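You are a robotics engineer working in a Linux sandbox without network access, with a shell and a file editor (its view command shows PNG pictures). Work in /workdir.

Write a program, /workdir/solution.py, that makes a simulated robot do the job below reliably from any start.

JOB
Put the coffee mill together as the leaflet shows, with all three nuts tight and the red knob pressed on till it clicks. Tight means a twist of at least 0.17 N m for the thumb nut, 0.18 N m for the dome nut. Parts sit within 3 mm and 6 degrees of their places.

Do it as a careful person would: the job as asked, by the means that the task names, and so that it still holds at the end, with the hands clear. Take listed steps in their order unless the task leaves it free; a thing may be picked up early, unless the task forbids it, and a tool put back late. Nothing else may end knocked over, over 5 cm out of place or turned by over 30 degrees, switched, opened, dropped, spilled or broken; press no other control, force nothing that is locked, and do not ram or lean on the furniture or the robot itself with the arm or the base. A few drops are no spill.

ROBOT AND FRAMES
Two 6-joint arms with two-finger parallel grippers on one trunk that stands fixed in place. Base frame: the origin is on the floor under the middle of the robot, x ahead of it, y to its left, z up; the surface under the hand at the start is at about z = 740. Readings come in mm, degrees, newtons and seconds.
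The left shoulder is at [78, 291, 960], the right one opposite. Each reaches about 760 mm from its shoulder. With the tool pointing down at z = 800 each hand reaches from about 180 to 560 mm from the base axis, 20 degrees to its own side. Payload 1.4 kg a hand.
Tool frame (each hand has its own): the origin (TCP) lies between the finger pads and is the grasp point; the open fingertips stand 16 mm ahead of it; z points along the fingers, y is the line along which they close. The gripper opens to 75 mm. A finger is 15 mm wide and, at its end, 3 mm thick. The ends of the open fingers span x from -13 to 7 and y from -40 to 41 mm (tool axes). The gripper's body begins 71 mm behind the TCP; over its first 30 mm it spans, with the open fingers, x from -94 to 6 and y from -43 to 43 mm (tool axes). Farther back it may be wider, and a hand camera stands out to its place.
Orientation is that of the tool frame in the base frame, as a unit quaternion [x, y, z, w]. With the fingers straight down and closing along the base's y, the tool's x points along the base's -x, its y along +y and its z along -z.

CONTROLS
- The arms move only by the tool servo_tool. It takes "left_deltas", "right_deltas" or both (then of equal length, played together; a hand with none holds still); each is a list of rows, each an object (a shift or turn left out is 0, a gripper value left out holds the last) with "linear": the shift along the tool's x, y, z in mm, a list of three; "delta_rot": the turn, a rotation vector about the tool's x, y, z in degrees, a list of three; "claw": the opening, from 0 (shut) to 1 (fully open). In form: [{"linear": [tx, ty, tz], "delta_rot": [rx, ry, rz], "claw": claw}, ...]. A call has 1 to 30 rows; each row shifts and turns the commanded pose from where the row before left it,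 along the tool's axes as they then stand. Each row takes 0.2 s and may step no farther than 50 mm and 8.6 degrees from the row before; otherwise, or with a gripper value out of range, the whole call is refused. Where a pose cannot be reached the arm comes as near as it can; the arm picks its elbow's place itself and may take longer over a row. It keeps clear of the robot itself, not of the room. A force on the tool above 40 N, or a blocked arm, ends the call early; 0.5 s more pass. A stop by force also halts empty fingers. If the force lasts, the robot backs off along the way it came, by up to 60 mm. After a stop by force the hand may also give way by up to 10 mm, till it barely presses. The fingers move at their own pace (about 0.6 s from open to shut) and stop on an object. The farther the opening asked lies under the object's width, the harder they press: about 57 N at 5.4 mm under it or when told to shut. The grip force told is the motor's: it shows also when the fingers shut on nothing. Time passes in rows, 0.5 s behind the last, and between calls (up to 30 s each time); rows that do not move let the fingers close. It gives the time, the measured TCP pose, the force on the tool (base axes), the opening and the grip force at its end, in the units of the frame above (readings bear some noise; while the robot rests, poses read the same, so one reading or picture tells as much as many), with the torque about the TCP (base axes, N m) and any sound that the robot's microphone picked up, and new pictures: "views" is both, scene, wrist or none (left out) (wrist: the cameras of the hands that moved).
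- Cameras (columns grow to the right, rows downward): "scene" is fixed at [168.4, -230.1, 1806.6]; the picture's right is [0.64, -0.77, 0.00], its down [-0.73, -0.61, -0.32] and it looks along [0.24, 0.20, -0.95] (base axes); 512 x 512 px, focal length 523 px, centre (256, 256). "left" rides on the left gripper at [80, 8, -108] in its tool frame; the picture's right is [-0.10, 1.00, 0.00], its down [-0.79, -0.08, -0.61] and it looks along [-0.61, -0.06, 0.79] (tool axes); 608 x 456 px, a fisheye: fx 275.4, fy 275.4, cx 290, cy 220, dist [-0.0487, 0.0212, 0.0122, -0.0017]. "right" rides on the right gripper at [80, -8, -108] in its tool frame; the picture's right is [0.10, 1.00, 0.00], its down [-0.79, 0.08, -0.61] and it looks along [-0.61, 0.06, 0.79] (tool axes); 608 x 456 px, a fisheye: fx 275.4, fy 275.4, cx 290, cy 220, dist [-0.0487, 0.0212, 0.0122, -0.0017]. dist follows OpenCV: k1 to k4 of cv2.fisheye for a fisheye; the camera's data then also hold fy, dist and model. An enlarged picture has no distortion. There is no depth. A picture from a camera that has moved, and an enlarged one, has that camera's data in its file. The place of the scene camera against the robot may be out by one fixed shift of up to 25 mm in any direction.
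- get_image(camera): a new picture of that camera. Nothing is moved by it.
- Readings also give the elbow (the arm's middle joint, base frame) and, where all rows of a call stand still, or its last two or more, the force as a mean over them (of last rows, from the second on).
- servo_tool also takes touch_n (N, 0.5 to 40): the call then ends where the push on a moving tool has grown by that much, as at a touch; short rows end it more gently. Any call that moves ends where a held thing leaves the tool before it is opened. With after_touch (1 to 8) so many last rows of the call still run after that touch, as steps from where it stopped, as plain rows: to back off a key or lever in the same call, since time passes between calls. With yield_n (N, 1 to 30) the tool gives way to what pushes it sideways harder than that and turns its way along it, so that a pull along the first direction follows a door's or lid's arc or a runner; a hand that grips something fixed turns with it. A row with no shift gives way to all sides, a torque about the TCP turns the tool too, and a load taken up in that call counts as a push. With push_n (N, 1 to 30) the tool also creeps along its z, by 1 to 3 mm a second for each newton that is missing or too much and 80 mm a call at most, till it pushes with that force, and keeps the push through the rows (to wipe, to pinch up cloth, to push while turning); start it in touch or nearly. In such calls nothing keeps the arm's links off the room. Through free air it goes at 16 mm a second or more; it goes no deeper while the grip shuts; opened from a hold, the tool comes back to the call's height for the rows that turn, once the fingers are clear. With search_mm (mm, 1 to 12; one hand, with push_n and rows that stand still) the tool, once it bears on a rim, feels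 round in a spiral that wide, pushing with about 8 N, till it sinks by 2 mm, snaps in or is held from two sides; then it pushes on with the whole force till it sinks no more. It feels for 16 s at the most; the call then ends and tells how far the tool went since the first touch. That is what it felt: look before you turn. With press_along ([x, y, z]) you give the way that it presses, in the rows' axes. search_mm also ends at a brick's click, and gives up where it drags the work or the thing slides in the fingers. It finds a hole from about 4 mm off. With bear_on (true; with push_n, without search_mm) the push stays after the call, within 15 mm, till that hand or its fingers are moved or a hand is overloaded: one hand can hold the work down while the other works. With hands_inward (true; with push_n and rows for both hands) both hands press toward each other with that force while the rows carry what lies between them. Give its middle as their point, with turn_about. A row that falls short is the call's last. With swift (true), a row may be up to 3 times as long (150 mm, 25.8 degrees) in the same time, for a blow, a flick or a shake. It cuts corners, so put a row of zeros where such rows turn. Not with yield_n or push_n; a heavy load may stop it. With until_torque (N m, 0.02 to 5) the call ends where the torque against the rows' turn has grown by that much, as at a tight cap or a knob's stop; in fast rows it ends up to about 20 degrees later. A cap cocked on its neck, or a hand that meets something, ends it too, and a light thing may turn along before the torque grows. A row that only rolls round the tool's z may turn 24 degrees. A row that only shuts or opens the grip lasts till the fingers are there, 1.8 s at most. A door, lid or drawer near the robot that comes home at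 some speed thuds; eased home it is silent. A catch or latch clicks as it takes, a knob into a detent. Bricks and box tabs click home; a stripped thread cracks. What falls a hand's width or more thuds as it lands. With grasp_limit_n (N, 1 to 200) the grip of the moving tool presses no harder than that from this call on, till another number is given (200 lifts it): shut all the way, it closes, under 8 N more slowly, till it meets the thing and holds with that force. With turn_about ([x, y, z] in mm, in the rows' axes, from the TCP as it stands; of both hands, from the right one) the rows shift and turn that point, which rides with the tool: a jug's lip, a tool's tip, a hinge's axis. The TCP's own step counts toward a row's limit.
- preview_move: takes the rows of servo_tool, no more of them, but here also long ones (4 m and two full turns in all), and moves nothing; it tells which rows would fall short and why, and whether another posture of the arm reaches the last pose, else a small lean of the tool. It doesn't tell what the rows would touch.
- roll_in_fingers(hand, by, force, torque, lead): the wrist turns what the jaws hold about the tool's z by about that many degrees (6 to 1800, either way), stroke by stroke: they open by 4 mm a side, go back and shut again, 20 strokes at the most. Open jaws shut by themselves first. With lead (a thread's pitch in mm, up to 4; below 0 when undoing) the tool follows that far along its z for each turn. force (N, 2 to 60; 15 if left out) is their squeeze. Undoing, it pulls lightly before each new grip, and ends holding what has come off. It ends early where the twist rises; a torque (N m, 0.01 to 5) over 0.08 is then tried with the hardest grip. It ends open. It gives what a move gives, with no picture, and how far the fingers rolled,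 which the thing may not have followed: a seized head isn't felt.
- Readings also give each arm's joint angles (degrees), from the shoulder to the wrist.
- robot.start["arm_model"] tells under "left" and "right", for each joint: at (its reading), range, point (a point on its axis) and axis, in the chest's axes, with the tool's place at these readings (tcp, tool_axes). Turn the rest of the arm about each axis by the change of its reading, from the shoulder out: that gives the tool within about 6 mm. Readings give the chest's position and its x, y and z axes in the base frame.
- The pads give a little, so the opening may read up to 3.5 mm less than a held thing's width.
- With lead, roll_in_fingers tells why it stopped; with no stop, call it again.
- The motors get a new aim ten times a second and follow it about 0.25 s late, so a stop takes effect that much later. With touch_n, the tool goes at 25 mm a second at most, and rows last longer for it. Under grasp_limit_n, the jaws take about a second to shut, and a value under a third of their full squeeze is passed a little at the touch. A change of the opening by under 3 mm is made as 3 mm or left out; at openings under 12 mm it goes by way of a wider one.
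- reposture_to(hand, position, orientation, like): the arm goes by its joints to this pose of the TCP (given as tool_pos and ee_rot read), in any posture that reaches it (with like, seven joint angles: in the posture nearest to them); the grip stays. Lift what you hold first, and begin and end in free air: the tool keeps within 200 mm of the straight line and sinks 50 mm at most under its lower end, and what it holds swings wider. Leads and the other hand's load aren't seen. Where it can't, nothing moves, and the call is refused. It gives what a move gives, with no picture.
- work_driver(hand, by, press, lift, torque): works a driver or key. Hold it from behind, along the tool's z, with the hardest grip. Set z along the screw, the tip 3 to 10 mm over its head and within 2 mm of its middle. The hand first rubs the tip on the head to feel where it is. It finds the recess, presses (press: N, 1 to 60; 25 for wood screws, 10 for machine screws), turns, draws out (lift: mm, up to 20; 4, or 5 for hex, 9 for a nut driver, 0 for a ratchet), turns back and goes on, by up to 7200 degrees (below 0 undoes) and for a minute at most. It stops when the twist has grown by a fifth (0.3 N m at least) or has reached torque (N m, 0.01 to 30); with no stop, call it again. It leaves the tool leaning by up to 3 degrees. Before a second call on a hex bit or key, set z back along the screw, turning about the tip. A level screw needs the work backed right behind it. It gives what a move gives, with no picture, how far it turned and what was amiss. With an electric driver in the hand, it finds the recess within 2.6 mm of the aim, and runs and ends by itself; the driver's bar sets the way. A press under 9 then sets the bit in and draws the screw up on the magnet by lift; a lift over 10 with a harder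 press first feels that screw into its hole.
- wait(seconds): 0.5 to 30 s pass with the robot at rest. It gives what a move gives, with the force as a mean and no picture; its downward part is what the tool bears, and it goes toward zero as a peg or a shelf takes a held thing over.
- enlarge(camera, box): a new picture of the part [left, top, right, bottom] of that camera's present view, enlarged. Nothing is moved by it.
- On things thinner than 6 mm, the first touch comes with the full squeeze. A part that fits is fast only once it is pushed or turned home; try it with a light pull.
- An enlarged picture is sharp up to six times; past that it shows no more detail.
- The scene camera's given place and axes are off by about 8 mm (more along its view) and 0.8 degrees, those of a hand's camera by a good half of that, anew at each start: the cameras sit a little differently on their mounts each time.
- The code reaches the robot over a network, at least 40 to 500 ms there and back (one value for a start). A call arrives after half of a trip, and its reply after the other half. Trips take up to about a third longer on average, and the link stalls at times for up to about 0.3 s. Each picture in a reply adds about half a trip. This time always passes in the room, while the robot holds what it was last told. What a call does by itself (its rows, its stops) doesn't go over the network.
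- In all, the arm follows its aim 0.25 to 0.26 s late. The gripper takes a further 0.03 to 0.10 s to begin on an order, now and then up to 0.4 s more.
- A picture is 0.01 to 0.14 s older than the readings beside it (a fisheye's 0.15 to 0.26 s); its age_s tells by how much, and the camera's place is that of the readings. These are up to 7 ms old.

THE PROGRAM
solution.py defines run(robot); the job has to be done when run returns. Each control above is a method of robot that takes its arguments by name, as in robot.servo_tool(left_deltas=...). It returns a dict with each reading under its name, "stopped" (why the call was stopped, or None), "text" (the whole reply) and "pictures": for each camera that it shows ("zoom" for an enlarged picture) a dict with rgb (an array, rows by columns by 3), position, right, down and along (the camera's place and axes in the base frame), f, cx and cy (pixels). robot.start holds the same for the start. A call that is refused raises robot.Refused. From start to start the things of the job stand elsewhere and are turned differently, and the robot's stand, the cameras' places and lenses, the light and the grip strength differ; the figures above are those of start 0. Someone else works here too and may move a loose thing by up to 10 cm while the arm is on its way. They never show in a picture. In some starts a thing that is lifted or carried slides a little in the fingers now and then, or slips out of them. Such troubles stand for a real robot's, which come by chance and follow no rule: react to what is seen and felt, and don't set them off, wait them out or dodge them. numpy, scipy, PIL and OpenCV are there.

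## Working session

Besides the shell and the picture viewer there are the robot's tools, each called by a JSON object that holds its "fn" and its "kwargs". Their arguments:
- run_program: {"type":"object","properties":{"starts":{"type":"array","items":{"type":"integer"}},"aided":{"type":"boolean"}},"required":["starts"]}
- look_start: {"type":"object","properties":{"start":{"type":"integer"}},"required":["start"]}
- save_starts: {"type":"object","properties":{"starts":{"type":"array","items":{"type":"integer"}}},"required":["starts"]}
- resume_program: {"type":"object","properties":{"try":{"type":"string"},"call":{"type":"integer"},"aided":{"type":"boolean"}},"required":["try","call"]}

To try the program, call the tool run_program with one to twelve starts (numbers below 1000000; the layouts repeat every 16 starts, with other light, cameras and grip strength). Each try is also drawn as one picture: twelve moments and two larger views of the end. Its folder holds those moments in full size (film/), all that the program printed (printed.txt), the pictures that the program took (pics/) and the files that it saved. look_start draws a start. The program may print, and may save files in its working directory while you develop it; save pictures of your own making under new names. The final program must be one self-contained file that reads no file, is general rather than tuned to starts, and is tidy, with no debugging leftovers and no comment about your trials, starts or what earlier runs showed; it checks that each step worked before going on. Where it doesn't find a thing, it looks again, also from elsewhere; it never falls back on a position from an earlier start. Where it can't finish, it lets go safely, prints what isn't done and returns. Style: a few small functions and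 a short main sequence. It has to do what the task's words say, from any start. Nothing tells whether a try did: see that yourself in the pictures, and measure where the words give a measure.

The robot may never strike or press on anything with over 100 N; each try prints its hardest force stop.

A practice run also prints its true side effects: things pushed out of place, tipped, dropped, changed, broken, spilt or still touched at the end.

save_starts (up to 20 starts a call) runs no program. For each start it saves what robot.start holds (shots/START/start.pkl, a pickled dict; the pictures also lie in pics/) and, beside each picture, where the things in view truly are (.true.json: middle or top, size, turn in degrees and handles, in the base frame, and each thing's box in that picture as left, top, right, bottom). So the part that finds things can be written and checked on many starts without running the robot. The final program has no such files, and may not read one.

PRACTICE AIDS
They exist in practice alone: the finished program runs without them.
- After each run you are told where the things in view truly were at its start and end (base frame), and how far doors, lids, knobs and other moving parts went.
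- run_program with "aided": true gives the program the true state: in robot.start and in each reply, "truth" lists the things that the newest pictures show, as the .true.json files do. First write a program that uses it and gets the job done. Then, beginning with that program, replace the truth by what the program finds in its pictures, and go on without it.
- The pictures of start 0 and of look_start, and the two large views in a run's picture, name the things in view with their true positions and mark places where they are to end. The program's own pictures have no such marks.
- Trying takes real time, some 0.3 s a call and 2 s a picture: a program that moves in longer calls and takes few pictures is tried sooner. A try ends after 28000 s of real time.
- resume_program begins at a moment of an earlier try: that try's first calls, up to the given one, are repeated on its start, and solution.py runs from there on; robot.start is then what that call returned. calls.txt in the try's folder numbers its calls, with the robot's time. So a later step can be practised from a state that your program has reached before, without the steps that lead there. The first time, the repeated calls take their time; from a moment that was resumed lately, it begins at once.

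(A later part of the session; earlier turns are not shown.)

```bash
cd /workdir; wc -l src/*.py; ls dev; ls runs | tail -5; cat src/a_geometry.py src/b_vision.py
```

```text
   157 src/a_geometry.py
   281 src/b_vision.py
    99 src/c_parts.py
   204 src/d_arm.py
    60 src/e_calibration.py
   140 src/f_world.py
    65 src/g_survey.py
   210 src/h_finding.py
   299 src/i_handling.py
   163 src/j_fitting.py
   146 src/k_screwing.py
   171 src/l_case.py
   153 src/m_crank.py
   100 src/z_main.py
  2248 total
__pycache__
armerr.py
build.py
cal.pkl
cal0.pkl
cal12.pkl
cal14.pkl
calfit.py
casefit.py
casefits.pkl
casefits2.pkl
dev.py
dimfit.py
ed.py
exp_steps.py
j.py
kin.py
l.sh
lay.py
leaf.png
leaf.py
lib0.py
m.png
m.py
mill.py
mock.py
mosaic.png
parts.png
parts0.py
parts1.py
r.sh
rect.py
rep.py
sh.py
sheet.py
sheet0.png
sheet1.png
side.py
t.py
t2.py
v.sh
vis0.py
030_start5
030_start6
030_start8
031_start2
032_start1
"""Puts the coffee mill together in the order of its leaflet.

Parts are found by fitting their outlines to the hand cameras' pictures. Sightings of the case
calibrate the arms, and every step is looked at before the next one begins. Units: mm, degrees, N.
"""
from functools import cache
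from itertools import product

import cv2
import numpy as np
from scipy.spatial import ConvexHull
from scipy.spatial.transform import Rotation

MAT = 740.0
inv, norm = np.linalg.inv, np.linalg.norm


class Failed(Exception):
    """A step did not work."""


# ---------------------------------------------------------------- geometry

def unit(v):
    return v / (norm(v, axis=-1, keepdims=True) + 1e-12)


def frame(place=(0, 0, 0), turn=(0, 0, 0)):
    """A pose from a position and a rotation vector."""
    pose = np.eye(4)
    pose[:3, :3] = cv2.Rodrigues(np.radians(np.array(turn, float)))[0]
    pose[:3, 3] = place
    return pose


def shift(x=0, y=0, z=0):
    return frame((x, y, z))


def turn(x=0, y=0, z=0):
    return frame(turn=(x, y, z))


def twist(six):
    return frame(six[:3], six[3:])


def untwist(pose):
    return np.r_[pose[:3, 3], Rotation.from_matrix(pose[:3, :3]).as_rotvec(degrees=True)]


def apply(pose, points):
    return np.asarray(points, float) @ pose[:3, :3].T + pose[:3, 3]


def between(a, b, share):
    step = untwist(inv(a) @ b)
    return a @ twist(step * share)


def wrap(angle, period=360):
    return (angle + period / 2) % period - period / 2


def heading(vector):
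    return np.degrees(np.arctan2(vector[1], vector[0]))


def lean(pose):
    """The angle between a pose's z and the vertical."""
    return np.degrees(np.arccos(np.clip(pose[2, 2], -1, 1)))


def above(pose, height):
    return shift(z=height) @ pose


def about(place, rotation):
    """A turn about a place."""
    return frame(place, rotation) @ frame(-np.asarray(place))


def on_mat(x, y, yaw=0):
    return frame((x, y, MAT), (0, 0, yaw))


def pointing(place, yaw, tilt):
    """A tool pose, fingers down but leaning by tilt toward the heading yaw."""
    return frame(place, (0, 0, yaw)) @ turn(y=180 - tilt)


def slopes(function, at, step=1e-3):
    """The Jacobian of a function by differences."""
    value = function(at)
    return np.stack([(function(at + step * d) - value) / step for d in np.eye(len(at))], -1)


# ---------------------------------------------------------------- kinematics

SIDES = {"left": 1, "right": -1}
RANGES = np.array([[-148, 148], [-88, 118], [20, 175], [-88, 88], [-88, 88], [-118, 118]], float)
AXES = (2, 1, 1, 1, 0, 2)
LINKS = ([0, 0, 0], [20, 0, 0], [0, 0, 264], [245, 0, 60], [0, 0, -74], [0, 0, 0])
ZEROS = (0, 0, -90, -90, 0, 0)
FLANGE = frame((-44, 0, -166.3), (0, 180, 0))
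MASSES = ((1, [0, 0, 132], 1.2), (2, [120, 0, 50], 1.0), (3, [20, 0, -40], 0.45), (4, [0, 0, -10], 0.4),
          (5, [0, 0, -70], 0.7))


def shoulder(side):
    return np.array([60.0, 300.0 * SIDES[side], 960.0])


def chain(side, joints):
    """The frames of the six joints and of the tool."""
    frames = [frame(shoulder(side))]
    for link, axis, zero, angle in zip(LINKS, AXES, ZEROS, joints):
        frames.append(frames[-1] @ frame(link, np.eye(3)[axis] * (angle + zero)))
    return np.array(frames[1:] + [frames[-1] @ FLANGE])


def forward(side, joints):
    return chain(side, joints)[-1]


def inverse(side, pose):
    """The joint angles for a tool pose; not-a-number where it is too far."""
    wrist = pose @ inv(FLANGE)
    swing = heading(wrist[:3, 3] - shoulder(side))
    wrist = turn(z=-swing) @ frame(-shoulder(side)) @ wrist
    pitch, bend, roll = Rotation.from_matrix(wrist[:3, :3]).as_euler("YXZ", degrees=True)
    x, _, z = wrist[:3, 3] - apply(turn(y=pitch), LINKS[4]) - LINKS[1]
    upper, fore = norm(LINKS[2]), norm(LINKS[3])
    cosine = (x * x + z * z - upper ** 2 - fore ** 2) / (2 * upper * fore)
    if abs(cosine) > 1:
        return np.full(6, np.nan)
    knee = np.arccos(cosine)
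    lift = heading([z, x]) - heading([upper + fore * cosine, fore * np.sin(knee)])
    elbow = np.degrees(knee) + heading(LINKS[3][::2])
    return np.array([swing, lift, elbow, pitch + 180 - lift - elbow, bend, roll])


def leeway(joints):
    """How far the joints are from their limits."""
    return np.nan_to_num(np.minimum(joints - RANGES[:, 0], RANGES[:, 1] - joints).min(), nan=-99)


def torques(frames, place, force, moment=(0, 0, 0)):
    """The joint torques (N m) of a force at a place and a moment."""
    axes = frames[np.arange(6), :3, AXES]
    return ((np.cross(place - frames[:6, :3, 3], force) / 1000 + moment) * axes).sum(1)


def own_weight(side, joints):
    frames = chain(side, joints)
    return sum(torques(frames, apply(frames[link], at), [0, 0, -9.81 * mass]) * (np.arange(6) <= link)
               for link, at, mass in MASSES)
# ---------------------------------------------------------------- shapes and pictures

class Shape:
    """A body as convex solids, with the edges that show on it and points on its skin."""

    def __init__(self, step=1.5, rough=0):
        """step: the spacing of its edge points; rough: how far the true edges stray from them."""
        self.step, self.rough, self.solids, self.cones, self.rims = step, rough, [], [], []
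        self.points, self.ways, self.skin = np.zeros((3, 0, 3))

    def solid(self, corners):
        corners = np.array(corners, float)
        hull = ConvexHull(corners)
        self.solids.append(np.unique(hull.equations.round(5), axis=0))
        shares = np.array([(i, j, 12 - i - j) for i in range(13) for j in range(13 - i)]) / 12
        skin = np.vstack([corners, (shares @ corners[hull.simplices]).reshape(-1, 3)])
        self.skin = np.r_[self.skin, skin[np.unique(np.round(skin / 7), axis=0, return_index=True)[1]]]
        return self

    def edge(self, points, ways):
        self.points, self.ways = np.r_[self.points, points], np.r_[self.ways, ways]
        return self

    def marks(self, length):
        count = int(length / self.step) + 1
        return (np.arange(count)[:, None] + 0.5) / count

    def line(self, *corners):
        for a, b in zip(np.array(corners[:-1], float), np.array(corners[1:], float)):
            shares = self.marks(norm(b - a))
            self.edge(a + shares * (b - a), 0 * shares + unit(b - a))
        return self

    def ring(self, radius, z, x=0, arc=(0, 360)):
        first, span = np.radians([arc[0], arc[1] - arc[0]])
        a = first + span * self.marks(max(radius, 2 * self.step) * span)
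        return self.edge(np.c_[x + radius * np.cos(a), radius * np.sin(a), z + 0 * a],
                         np.c_[-np.sin(a), np.cos(a), 0 * a])

    def square(self, xs, ys, z):
        return self.line(*[(xs[i], ys[j], z) for i, j in ((0, 0), (1, 0), (1, 1), (0, 1), (0, 0))])

    def block(self, xs, ys, zs):
        return self.solid([(x, y, z) for x in xs for y in ys for z in zs])

    def box(self, xs, ys, zs):
        for x, y in ((x, y) for x in xs for y in ys):
            self.line((x, y, zs[0]), (x, y, zs[1]))
        return self.block(xs, ys, zs).square(xs, ys, zs[0]).square(xs, ys, zs[1])

    def turned(self, *profile, x=0, outline=True):
        """A round solid from (radius, z) pairs."""
        for (r0, z0), (r1, z1) in zip(profile, profile[1:] if outline else ()):
            self.cones.append((np.array([x, 0., z0]), np.array([x, 0., z1]), r0, r1))
        return self.solid([(x + r * np.cos(a), r * np.sin(a), z)
                           for r, z in profile for a in np.radians(range(0, 360, 15))])

    def rounded(self, *profile):
        """A smooth round solid, of which only the silhouette shows."""
        normals = np.r_[[(0, -1)], unit(np.diff(profile, axis=0)) @ [[0, -1], [1, 0]], [(0, 1)]]
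        self.rims += [(Shape(self.step).ring(*corner), *pair) for corner, *pair in zip(profile, normals, normals[1:])]
        return self.turned(*profile)

    def add(self, other, pose=np.eye(4)):
        self.solids += other.placed(pose)
        self.cones += [(apply(pose, a), apply(pose, b), *radii) for a, b, *radii in other.cones]
        self.skin = np.r_[self.skin, apply(pose, other.skin)]
        return self.edge(apply(pose, other.points), other.ways @ pose[:3, :3].T)

    def placed(self, pose):
        back = inv(pose)
        return [planes @ back for planes in self.solids]

    def middle(self):
        return (self.skin.min(0) + self.skin.max(0)) / 2

    def radius(self):
        return norm(self.skin - self.middle(), axis=1).max()

    def outline(self, eye):
        """The edges and the silhouette lines of the round solids, as seen from eye."""
        points, ways = [self.points], [self.ways]
        for a, b, r0, r1 in self.cones:
            axis, shares = unit(b - a), self.marks(norm(b - a))
            height = (eye - a) @ axis
            out = eye - a - height * axis
            cosine = (r0 + (r1 - r0) * height / norm(b - a)) / norm(out)
            for sine in np.sqrt(1 - cosine ** 2) * np.array([1, -1]) if abs(cosine) < 1 else ():
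                side = cosine * unit(out) + sine * np.cross(axis, unit(out))
                low, high = a + r0 * side, b + r1 * side
                points.append(low + shares * (high - low))
                ways.append(0 * shares + unit(high - low))
        for rim, below, above in self.rims:
            sights = eye - rim.points
            sights = np.c_[(sights[:, :2] * unit(rim.points[:, :2])).sum(1), sights[:, 2]]
            grazed = (sights @ below) * (sights @ above) < 0
            points.append(rim.points[grazed])
            ways.append(rim.ways[grazed])
        return np.vstack(points), np.vstack(ways)


def hidden(points, eye, solids):
    """Which points lie behind one of the solids."""
    behind = np.zeros(len(points), bool)
    for planes in solids:
        rate = (eye - points) @ planes[:, :3].T
        share = (-0.06 - points @ planes[:, :3].T - planes[:, 3]) / np.where(abs(rate) < 1e-9, 1e-9, rate)
        behind |= np.where(rate < 0, share, 0).max(1).clip(0) < np.where(rate >= 0, share, 1).min(1)
    return behind


def gap(points, solids):
    """Roughly the least distance from the points to the solids; below 0 inside."""
    return min([(points @ planes[:, :3].T + planes[:, 3]).max(1).min(initial=999) for planes in solids] + [999])


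def tint(vivid):
    """The logarithms of green over red and of green over blue."""
    return (vivid[..., 1:2] - vivid[..., ::2]) / 2.8


class View:
    """A picture with its camera's pose and the solids that stand in its way."""

    def __init__(self, picture, camera, screens=()):
        self.rgb, self.camera, self.screens = picture["rgb"], camera, list(screens)
        self.f, self.dist = picture["f"], picture.get("dist")
        self.centre = np.array([picture["cx"], picture["cy"]]) - 0.5
        image = cv2.GaussianBlur(np.log(self.rgb.astype(np.float32) + 20), (0, 0), 1.0)
        self.vivid, self.grains, self.copies = cv2.transform(image, 2.8 * np.eye(3) - 2 / 3), {}, {}
        self.noise = np.median(norm(self.vivid[2::4] - self.vivid[:-2:4], axis=2)) / 2

    def shrunk(self, factor):
        """The same view with fewer pixels."""
        if factor > 1 and factor not in self.copies:
            rgb = cv2.resize(self.rgb, None, fx=1 / factor, fy=1 / factor, interpolation=cv2.INTER_AREA)
            cx, cy = (self.centre + 0.5) / factor
            picture = {"rgb": rgb, "f": self.f / factor, "cx": cx, "cy": cy, "dist": self.dist}
            self.copies[factor] = View(picture, self.camera, self.screens)
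        return self.copies.get(factor, self)

    def bend(self, angle):
        return 1 + angle ** 2 * np.polyval(self.dist[::-1], angle ** 2)

    def project(self, points):
        local = apply(inv(self.camera), points)
        if self.dist is None:
            return local[..., :2] / local[..., 2:].clip(1e-3) * self.f + self.centre
        angle = np.arctan2(norm(local[..., :2], axis=-1, keepdims=True), local[..., 2:])
        return unit(local[..., :2]) * angle * self.bend(angle) * self.f + self.centre

    def ray(self, pixels):
        flat = (np.asarray(pixels, float) - self.centre) / self.f
        size = norm(flat, axis=-1, keepdims=True)
        angle = np.arctan(size)
        for _ in range(0 if self.dist is None else 8):
            angle = size / self.bend(angle)
        return np.concatenate([unit(flat) * np.sin(angle), np.cos(angle)], -1) @ self.camera[:3, :3].T

    def inside(self, pixels, border=4):
        return ((pixels > border) & (pixels < np.array(self.rgb.shape[1::-1]) - border - 1)).all(-1)

    def tints(self, points):
        """The tints at those of the points that are in the picture."""
        pixels = self.project(points)
        return tint(self.vivid[tuple(pixels[self.inside(pixels)].round().astype(int).T[::-1])])

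    def edges(self, shape, pose, others=()):
        """The visible edge points of a shape, their pixels and their normals in the picture."""
        eye = self.camera[:3, 3]
        points, ways = shape.outline(apply(inv(pose), eye))
        places = apply(pose, points)
        pixels = self.project(places)
        runs = self.project(apply(pose, points + 0.1 * ways)) - pixels
        keep = np.flatnonzero(self.inside(pixels) & (norm(runs, axis=1) * norm(places - eye, axis=1) > 0.02 * self.f))
        keep = keep[~hidden(places[keep], eye, [*shape.placed(pose), *others, *self.screens])]
        return points[keep], pixels[keep], unit(runs[keep]) @ [[0, 1], [-1, 0]]

    def match(self, pixels, normals, width):
        """How far along each normal the picture's nearest edge lies, and how clear it is."""
        reach = int(2 * width) + 3
        steps, profile = np.arange(-reach, reach + 1), 0
        for aside in (-2, 0, 2):
            spots = (pixels + aside * normals @ [[0, 1], [-1, 0]])[:, None] + steps[:, None] * normals[:, None]
            profile = profile + cv2.remap(self.vivid, spots.astype(np.float32), None, cv2.INTER_CUBIC,
                                          borderMode=cv2.BORDER_REPLICATE) / 3
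        slope = norm(profile[:, 2:] - profile[:, :-2], axis=2) / 2
        a, b, c, steps = slope[:, :-2], slope[:, 1:-1], slope[:, 2:], steps[2:-2]
        peaks = (b >= a) & (b > c)
        best = (peaks * (b - self.noise).clip(1e-4, 0.12) ** 0.8 * np.exp(-0.5 * (steps / width) ** 2)).argmax(1)
        a, b, c, peak = (table[np.arange(len(best)), best] for table in (a, b, c, peaks))
        clear = peak * ((b - 1.4 * self.noise) / 0.03).clip(0, 1)
        return steps[best] + peak * 0.5 * (a - c) / np.minimum(a - 2 * b + c, -1e-6), clear

    def grain(self, scale):
        """The directions of the picture's edges at a coarser scale, as doubled angles."""
        if scale not in self.grains:
            small = cv2.resize(self.vivid, None, fx=1 / scale, fy=1 / scale, interpolation=cv2.INTER_AREA)
            gx, gy = cv2.Sobel(small, -1, 1, 0) / 8, cv2.Sobel(small, -1, 0, 1) / 8
            xx, yy, xy = (gx * gx).sum(2), (gy * gy).sum(2), (gx * gy).sum(2)
            self.grains[scale] = cv2.GaussianBlur(np.dstack([xx - yy, 2 * xy]) / (xx + yy + 3e-3)[..., None], (0, 0), 0.8)
        return self.grains[scale]

    def detail(self, place):
        """Pixels per mm at a place."""
        return self.f / norm(place - self.camera[:3, 3])

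    def sweep(self, shape, pose, reach, slack=1.0, others=()):
        """Slides the outline over the picture by up to reach mm; gives the best score and pose."""
        middle = apply(pose, shape.middle())
        sight = middle - self.camera[:3, 3]
        _, pixels, normals = self.edges(shape, pose, others)
        scale = max(1, round(slack * self.detail(middle)))
        cells = int(reach * self.detail(middle) / scale) + 1
        size = 2 * cells + 1
        grain, votes = np.pad(self.grain(scale), ((cells, cells + 1),) * 2 + ((0, 0),)), np.zeros((size, size))
        for (x, y), (nx, ny) in zip(((pixels + 0.5) / scale).astype(int), normals.astype(np.float32)):
            votes += grain[y:y + size, x:x + size] @ np.array([nx * nx - ny * ny, 2 * nx * ny])
        slide = (np.array(np.unravel_index(votes.argmax(), votes.shape))[::-1] - cells) * scale
        moved = frame(self.ray(self.project(middle) + slide) * norm(sight) - sight) @ pose
        return votes.max() / max(len(pixels), 30), moved


def within(shifts, turns, axes=np.eye(4)):
    """The information matrix of a pose that is known to so many mm and degrees along these axes."""
    both = np.kron(np.eye(2), axes[:3, :3])
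    return both @ np.diag(np.r_[np.ones(3) * shifts, np.ones(3) * turns] ** -2.0) @ both.T


def hinged(shape, pivot, holds):
    """The information matrix about a shape's middle, from one about a pivot."""
    away = frame(pivot - shape.middle())
    rates = slopes(lambda x: untwist(inv(away) @ twist(x) @ away), np.zeros(6))
    return rates.T @ holds @ rates


def fit(views, shape, pose, holds, slack=1.0, others=()):
    """Draws a shape's edges onto those of the pictures.

    holds: how well the pose is known before, about the shape's middle and in its axes.
    slack: by how many mm the edges may be off at first.
    Gives the pose, the share of edges that were found and the information matrix.
    """
    middle, prior = frame(shape.middle()), pose
    views = [view.shrunk(round(2 * shape.rough * view.detail(pose[:3, 3])) / 2) for view in views]
    widest = np.clip(1.3 * slack * views[0].detail(apply(pose, shape.middle())), 2, 20)
    for width in [*np.geomspace(widest, 1.5, int(np.log(widest) * 2.5) + 1), 1.5]:
        rows, misses, weights = [], [], []
        for view in views:
            points, pixels, normals = view.edges(shape, pose, others)
            if len(points):
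                miss, weight = view.match(pixels, normals, width)
                points = points - middle[:3, 3]
                rows.append(slopes(lambda x: (view.project(apply(pose @ middle @ twist(x), points)) * normals).sum(1),
                                   np.zeros(6), 0.01))
                misses.append(miss)
                weights.append(weight)
        if not rows:
            return pose, 0.0, holds
        rows, miss, weight = np.vstack(rows), np.concatenate(misses), np.concatenate(weights)
        away, step = untwist(inv(prior @ middle) @ pose @ middle), np.zeros(6)
        for _ in range(6):
            trust = weight / (1 + ((miss - rows @ step) / (0.5 * width)) ** 2) ** 2 / (4 + width ** 2)
            information = rows.T @ (rows * trust[:, None]) + holds
            step = np.linalg.solve(information, rows.T @ (trust * miss) - holds @ away)
        pose = pose @ middle @ twist(step) @ inv(middle)
    found = weight * np.exp(-0.5 * ((miss - rows @ step) / 1.5) ** 2)
    return pose, found.sum() / max(len(found), 15), information


def seek(view, shape, guesses, reach, holds, others=(), tries=1, slack=1.0):
    """Sweeps each guess over the picture and fits the most promising ones."""
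    swept = sorted((view.sweep(shape, guess, reach, slack, others) for guess in guesses), key=lambda s: -s[0])
    return max((fit([view], shape, pose, holds, 1.5 * slack, others) for _, pose in swept[:tries]),
               key=lambda result: result[1])


def refit(view, shape, pose, holds, reach, others):
    """Fits a shape near where it should be; gives its pose and the share of its edges that were found."""
    guesses = [view.sweep(shape, pose, reach, 0.8, others)[1], pose]
    return max((fit([view], shape, guess, holds, 1.2, others)[:2] for guess in guesses), key=lambda result: result[1])
```

```bash
cd /workdir; cat src/c_parts.py src/d_arm.py
```

```text
# ---------------------------------------------------------------- the parts (origin: middle of the foot)

TOP = 100.0
FRONT = Shape(3).line((-44.2, -62, 12), (-44.2, -62, 54), (44.2, -62, 54), (44.2, -62, 12))
FRONT.add(Shape(3).square((-25, 25), (64.4, 80.7), 0), frame((0, -62.1, 0), (90, 0, 0)))


def case_shape():
    """The drawer's opening faces -y."""
    case = Shape(4).block((-70, 70), (-70, 70), (0, 11)).square((-70, 70), (-70, 70), 11)
    case.box((-62, 62), (-62, 62), (12, 88.5)).box((-66.8, 66.8), (-66.8, 66.8), (88.5, TOP)).add(FRONT)
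    half = Shape(2).ring(39.8, TOP, arc=(0, 180)).ring(21.7, TOP, arc=(18, 162))
    half.line((22, -5.45, TOP), (26.8, -5.45, TOP), (26.8, 5.45, TOP), (22, 5.45, TOP))
    half.add(Shape(2).turned((2.45, TOP), (2.45, 111)), shift(48, 48))
    return case.add(half).add(half, turn(z=180))


def drawer_shape():
    """The origin lies on the back of the front panel; the box runs along +y."""
    drawer = Shape(3).box((-47.5, 47.5), (-7.6, 0), (0, 45)).block((-43.1, 43.1), (0, 103), (0, 5))
    drawer.block((-43.1, -38.2), (0, 103), (0, 38)).block((38.2, 43.1), (0, 103), (0, 38)).block((-40, 40), (100.5, 105.6), (0, 38))
    for z in (0, 38.2):
        drawer.line((-43.1, 0, z), (-43.1, 99, z)).line((43.1, 0, z), (43.1, 99, z)).line((-38, 105.6, z), (38, 105.6, z))
    drawer.line((-38.2, 0, 38.2), (-38.2, 100.5, 38.2), (38.2, 100.5, 38.2), (38.2, 0, 38.2))
    pull = Shape().turned((5, 0), (5, 9)).turned((8.9, 10.1), (8.9, 18.1)).ring(8.9, 10.1).ring(7.9, 19.1)
    return drawer.add(pull, frame((0, -7.6, 24.5), (90, 0, 0)))


def spindle_shape():
    spindle = Shape().turned((4, 0), (4, 10), outline=False).turned((15.25, 11.1), (15.25, 15), (7.35, 33.4))
    spindle.ring(15.25, 11.1).ring(7.35, 33.4).turned((5, 33.4), (5, 93)).ring(5, 93)
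    return spindle.box((-3.3, 3.3), (-3.3, 3.3), (93, 103.6)).turned((3, 103.6), (3, 112)).ring(2, 112.8)


SQUARE = Shape(0.5).box((-3.3, 3.3), (-3.3, 3.3), (93, 103.6))


def ring_shape():
    ring = Shape(1).turned((20.8, 0.5), (20.8, 21.5)).ring(20.8, 0.4).ring(20.8, 22).ring(17.5, 22)
    return ring.box((20, 25.65), (-4.1, 4.1), (0, 8.9)).box((-25.65, -20), (-4.1, 4.1), (0, 8.9))


def hopper_shape():
    hopper = Shape(2).turned((25.15, 0), (25.15, 16.3)).turned((25.15, 16.3), (33, 34.3), (33, 41))
    hopper.ring(25.15, 2.5).ring(33, 46).ring(30.35, 46).ring(11.05, 41.5).ring(7.35, 41.5)
    ear = Shape(2).block((23, 60), (-8.9, 8.9), (0, 2.5)).turned((11.85, 0), (11.85, 2.5), x=67.9, outline=False)
    for z in (0, 2.5):
        ear.ring(11.85, z, 67.9, (-125, 125)).line((24, 8.9, z), (58, 8.9, z)).line((24, -8.9, z), (58, -8.9, z))
    return hopper.add(ear.ring(3.4, 2.5, 67.9)).add(ear, turn(z=180))


def crank_shape():
    crank = Shape().turned((10.8, 0), (10.8, 11.6)).ring(10.8, 0.6).ring(10.8, 11.6)
    crank.square((-3.63, 3.63), (-3.63, 3.63), 11.6).turned((9.8, 0), (9.8, 8.2), x=82).ring(9.8, 0.6, 82).ring(9.8, 8.2, 82)
    crank.turned((3, 8.2), (3, 24.5), x=82).ring(2, 25.6, 82).block((8, 74), (-5.85, 5.85), (0, 7.2))
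    for y, z in ((y, z) for y in (-5.85, 5.85) for z in (0.6, 7.2)):
        crank.line((10, y, z), (72, y, z))
    return crank


@cache
def hand_shape(width):
    """The gripper in its tool frame; only the fingers have edges."""
    finger = Shape().solid([(x, width / 2 + y, z) for z, back, thick in ((16, -6, 2.5), (-7, -26, 7), (-30, -46, 15.5))
                            for x in (6.5, back) for y in (0, thick)])
    finger.solid([(x, width / 2 + y, z) for z, back, thick in ((-30, -46, 15.5), (-43, -62, 20), (-57, -95, 24), (-70, -95, 24))
                  for x in (6.5, back) for y in (0, thick)])
    for line in (((6.5, 2.8, 14.5), (6.5, 7.28, -10.44), (6.5, 15.41, -30)), ((-8.88, 0, 14), (-37.42, 1.22, -20)),
                 ((6.5, 0.6, 16), (6.5, 1.8, 16))):
        finger.line(*(np.array(line) + (0, width / 2, 0)))
    hand = Shape().add(finger).add(finger, np.diag([1., -1, 1, 1])).block((-95, 6.5), (-45, 45), (-100, -70))
    return hand.block((-120, 0), (-45, 45), (-200, -100))


@cache
def gripper(width):
    """The hand with its camera."""
    return Shape().add(hand_shape(width)).block((65, 103), (-28, 28), (-137, -100)).block((0, 65), (-15, 15), (-127, -112))


KIT = ("drawer", "spindle", "ring burr", "hopper", "thumb nut", "thumb nut", "bush", "lid", "collar", "crank", "dome nut", "knob")
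SLAB_EDGE = Shape(5).block((150, 163), (-220, 220), (845, 857)).line((163, -220, 857), (163, 220, 857))
POST = Shape().turned((85, 860), (85, 1020), outline=False)
TRUNK = Shape().block((-100, 163), (-500, 500), (815, 860)).add(POST, shift(60, 300)).add(POST, shift(60, -300))
SHAPES = {
    "case": case_shape(), "drawer": drawer_shape(), "spindle": spindle_shape(), "ring burr": ring_shape(),
    "hopper": hopper_shape(), "crank": crank_shape(), "block": Shape(2).box((-30, 30), (-30, 30), (0, 20)).ring(4.5, 20),
    "thumb nut": Shape(1).turned((6.95, 0), (6.95, 4.4)).turned((12.15, 4.4), (12.15, 13))
    .ring(6.95, 0).ring(12.15, 4.5).ring(11.5, 14).ring(2.8, 14),
    "bush": Shape(1).turned((7.1, 0), (7.1, 8.5)).turned((10.45, 8.5), (10.45, 26.9))
    .ring(7.1, 0.2).ring(10.45, 8.5).ring(10.45, 27).ring(5.3, 27),
    "lid": Shape().turned((33.9, 0.2), (33.9, 2), (14.9, 5), outline=False).turned((14.9, 5), (14.9, 13.5))
    .ring(33.9, 0.2).ring(33.9, 2).ring(14.9, 5).ring(14.45, 14).ring(11.05, 14),
    "collar": Shape(1).turned((16.95, 0.7), (16.95, 8), outline=False).ring(16.95, 0.7).ring(16.07, 9).ring(5.43, 9),
    "dome nut": Shape(1, 0.5).turned((12.85, 0.7), (12.85, 9.2)).ring(12.85, 0.7).ring(12.3, 10).ring(3.3, 0.6)
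    .rounded((12.3, 10), (11.2, 13), (9.5, 15.5), (5.5, 17), (0.5, 17.7)),
    "knob": Shape(1).turned((10.05, 0), (10.05, 18)).ring(10.05, 0).ring(10.05, 18).ring(4.5, 0)
    .rounded((10.1, 18), (14.05, 23.3), (14.05, 31.45), (10.6, 34.5), (3, 36)),
}
# ---------------------------------------------------------------- one arm

# An arm's errors: joint offsets, give per N m, play, the place of its base and that of its camera.
USUAL_ERRORS = np.r_[np.zeros(6), 0, 0.055, 0.03, 0.28, 0.6, 0, 0.17, 0.06, 0.03, 0.03, 0.11, 0.07,
                     0, 0, -2, 0, -1.15, 0, np.zeros(6)]
ERROR_SPREAD = np.r_[0.8, 1, 1, 3.5, 2.5, 3, 0.001, 0.03, 0.06, 0.2, 0.3, 0.001, np.full(6, 0.035),
                     4, 4, 2, 0.35, 0.35, 0.1, 3, 3, 4, 0.35, 0.35, 0.35]
FRICTION = np.array([0.3, 1.15, 0.9, 0.85, 0.7, 0.6])
SUBSETS = [np.flatnonzero([n >> joint & 1 for joint in range(6)]) for n in range(1, 64)]
STIFFNESS = np.array([1.4, 1.4, 1.4, 0.165, 0.165, 0.165])
OPEN, NO_LOAD = 75.0, (np.zeros(3), 0)


def camera_pose(picture):
    axes = np.array([picture["right"], picture["down"], picture["along"]]).T
    return frame(picture["position"], Rotation.from_matrix(axes).as_rotvec(degrees=True))


class Arm:
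    """Moves a soft arm by its joints, against their friction, and tells where it truly is."""

    def __init__(self, robot, side):
        self.robot, self.side, self.errors = robot, side, USUAL_ERRORS.copy()
        self.reply = robot.start
        self.joints = self.order = inverse(side, self.reading(robot.start))
        self.flank, self.drag = np.zeros(6), np.array([-FRICTION, FRICTION])
        self.width, self.load, self.busy = OPEN, NO_LOAD, False
        self.bound_for, self.haven, self.shunned = None, None, []
        self.lens = robot.start["pictures"][side]
        self.mount = inv(self.reading(robot.start)) @ camera_pose(self.lens)
        self.fingers = inv(self.mount)
        self.find_fingers()

    def find_fingers(self):
        """Measures where the fingers sit before the camera."""
        view, hand = View(self.lens, self.mount), hand_shape(OPEN)
        guesses = [frame(self.mount[:3, 2] * depth) for depth in range(-12, 13, 2)]
        pose, found, _ = seek(view, hand, guesses, 10, within(5, 0.3), tries=4, slack=0.7)
        if found > 0.5:
            self.fingers = inv(self.mount) @ pose

    def reading(self, reply):
        rotation = Rotation.from_quat(reply[self.side + "_ee_rot"])
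        return frame(reply[self.side + "_tool_pos"], rotation.as_rotvec(degrees=True))

    def camera(self, joints=None, flank=None, errors=None):
        joints, flank = self.joints if joints is None else joints, self.flank if flank is None else flank
        offset, give, play, base, mount = (self.errors if errors is None else errors).reshape(5, 6)
        true = joints + offset + give * own_weight(self.side, joints) - play * flank
        root = frame(shoulder(self.side))
        return root @ twist(base) @ inv(root) @ forward(self.side, true) @ self.mount @ twist(mount)

    def hand(self, joints=None, flank=None):
        return self.camera(joints, flank) @ self.fingers

    @property
    def pose(self):
        return self.hand()

    def body(self):
        return Thing("hand", self.pose, gripper(round(self.width)))

    def off_trunk(self, joints, width):
        """How much nearer to the trunk the robot would let the hand come."""
        return gap(apply(forward(self.side, joints), gripper(width).skin), TRUNK.solids) - 4

    def solve(self, goal):
        """The joint readings at which the hand truly is at the goal."""
        aim = goal @ inv(self.hand()) @ forward(self.side, self.joints)
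        for _ in range(3):
            joints = inverse(self.side, aim)
            if np.isnan(joints).any():
                break
            aim = aim @ inv(self.hand(joints, np.zeros(6))) @ goal
        return inverse(self.side, aim)

    def track(self, joints):
        play = USUAL_ERRORS[12:18]
        self.flank, self.joints = (self.flank + (joints - self.joints) / play).clip(-1, 1), joints

    def note(self, reply):
        self.track(inverse(self.side, self.reading(reply)))
        self.width, self.reply = reply[self.side + "_grip_width"], reply
        log("joints", self)

    def ask(self, control, **arguments):
        try:
            return getattr(self.robot, control)(**arguments)
        except self.robot.Refused as refusal:
            raise Failed(f"{control} was refused: {refusal}") from refusal

    def sag(self, joints):
        """How far the joints give under the load: a weight at a point of the hand."""
        frames, (point, weight) = chain(self.side, joints), self.load
        return torques(frames, apply(frames[-1], point), [0, 0, -weight]) / STIFFNESS

    def send(self, orders, width=None, **options):
        """Plays commanded joint angles as rows, after setting the jaws to a width."""
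        rows = [] if width is None else [{"claw": float(np.clip(width / OPEN, 0, 1))}]
        for order in (order - self.sag(order) for order in orders):
            first, whole = self.order, untwist(inv(forward(self.side, self.order)) @ forward(self.side, order))
            count = int(max(norm(whole[:3]) / 45, norm(whole[3:]) / (24 if options.get("swift") else 8))) + 1
            for k in range(1, count + 1):
                last, self.order = self.order, first + (order - first) * k / count
                step = untwist(inv(forward(self.side, last)) @ forward(self.side, self.order))
                rows.append({"linear": step[:3].tolist(), "delta_rot": step[3:].tolist()})
        for k in range(0, len(rows), 30):
            self.note(self.ask("servo_tool", **{self.side + "_deltas": rows[k:k + 30]}, **options))
            if self.reply["stopped"] or any("out of reach" in key for key in self.reply):
                self.order = self.joints
                raise Failed(f"the {self.side} arm was held up: {self.reply['stopped'] or 'out of reach'}")

    def follow(self, path, **options):
        """Leads the joints along a path, ahead of it by their friction."""
        orders, last, lead = [], self.joints, self.order + self.sag(self.joints) - self.joints
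        if min(leeway(joints) for joints in path) < 0:
            raise Failed(f"the {self.side} arm can't reach there")
        for joints in path:
            lead = (lead + 8 * (joints - last)).clip(*self.drag * 0.9)
            orders.append(joints + lead)
            last = joints
        self.send(orders + [orders[-1], orders[-1], last + self.drag.mean(0)], **options)

    def straight(self, goal, start=None, step=12):
        """The joint path of a straight line."""
        start = self.hand() if start is None else start
        way = untwist(inv(start) @ goal)
        count = int(max(norm(way[:3]) / step, norm(way[3:]) / 6)) + 1
        return [self.solve(between(start, goal, k / count)) for k in range(1, count + 1)]

    def way(self, pose, point, weights):
        """The weighted shift of a point of the hand and its turn, from here to a pose, in the room's axes."""
        now = self.pose
        return np.r_[apply(pose, point) - apply(now, point), untwist(pose @ inv(now))[3:]] * weights

    def nudge(self, goal, point, weights):
        """One pulse toward the goal, by the few joints that help most."""
        rates = slopes(lambda joints: self.way(self.hand(joints), point, weights), self.joints)
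        wanted = self.way(goal, point, weights)
        options = []
        for subset in SUBSETS:
            step = np.zeros(6)
            step[subset] = np.linalg.lstsq(rates[:, subset], wanted, rcond=None)[0]
            scatter = (0.09 * FRICTION ** 0.5 * (step != 0) + 0.15 * abs(step)) * norm(rates, axis=0)
            options.append((norm(wanted - rates @ step) ** 2 + norm(scatter) ** 2, tuple(step)))
        step, before = np.array(min(options)[1]), self.joints
        way_of, up = np.sign(step), (step > 0).astype(int)
        step += (way_of - self.flank) * abs(way_of) * self.errors[12:18]
        rest = self.drag.mean(0)
        pulse = before + step + np.where(way_of, 1.1 * self.drag[up, range(6)], rest)
        self.send([pulse, pulse, before + step + rest])
        short = (before + step - self.joints) * abs(way_of)
        stuck = way_of * (abs(self.joints - before) < 0.05)
        self.drag[up, range(6)] += (0.4 * short + 0.03 * stuck).clip(-0.2, 0.2)
        self.drag = self.drag.clip([-2.2 * FRICTION, 0.2 * FRICTION], [-0.2 * FRICTION, 2.2 * FRICTION])

    def settle(self, goal, tolerance, point=(0, 0, 0), weights=(1, 1, 1, 0.5, 0.5, 0.5)):
        """Nudges the hand till this point of it is where the goal has it."""
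        if abs(self.solve(goal) - self.joints)[:5].max() > 1.5:
            self.move(goal)
        for _ in range(8):
            if norm(self.way(goal, point, weights)) < tolerance:
                break
            self.nudge(goal, point, weights)

    def move(self, goal, tolerance=None):
        self.follow(self.straight(goal))
        if tolerance:
            self.settle(goal, tolerance)

    def relax(self):
        """Stops pushing."""
        self.send([self.joints + self.drag.mean(0)])

    def jaws(self, width):
        self.send([], width)

    def resync(self):
        """Makes the robot's commanded pose the present one, as rows add up small errors."""
        pose = forward(self.side, self.joints)
        self.note(self.ask("reposture_to", hand=self.side, position=pose[:3, 3].tolist(),
                           orientation=Rotation.from_matrix(pose[:3, :3]).as_quat().tolist(),
                           like=self.reply[self.side + "_joint angles"]))
        self.order = inverse(self.side, pose)

    def look(self, place=None, radius=0):
        """A picture from the hand's camera: all of it, or enlarged to so many mm round a place."""
        camera = self.camera()
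        if place is None:
            picture = self.ask("get_image", camera=self.side)["pictures"][self.side]
        else:
            middle = View(self.lens, camera).project(np.array(place, float)).clip(50, (558, 406))
            half = np.clip(self.lens["f"] * np.arctan2(radius, norm(place - camera[:3, 3])), 50, 170)
            box = np.r_[middle - half, middle + half].clip(0, (608, 456, 608, 456))
            picture = self.ask("enlarge", camera=self.side, box=[int(edge) for edge in box])["pictures"]["zoom"]
        view = View(picture, camera, hand_shape(round(self.width)).placed(self.pose))
        view.arm, view.joints, view.flank = self, self.joints, self.flank
        return view


def swing(start, goal, step=4.0):
    """The joint path that turns all joints evenly."""
    count = int(abs(goal - start).max() / step) + 1
    return [start + (goal - start) * k / count for k in range(1, count + 1)]
```

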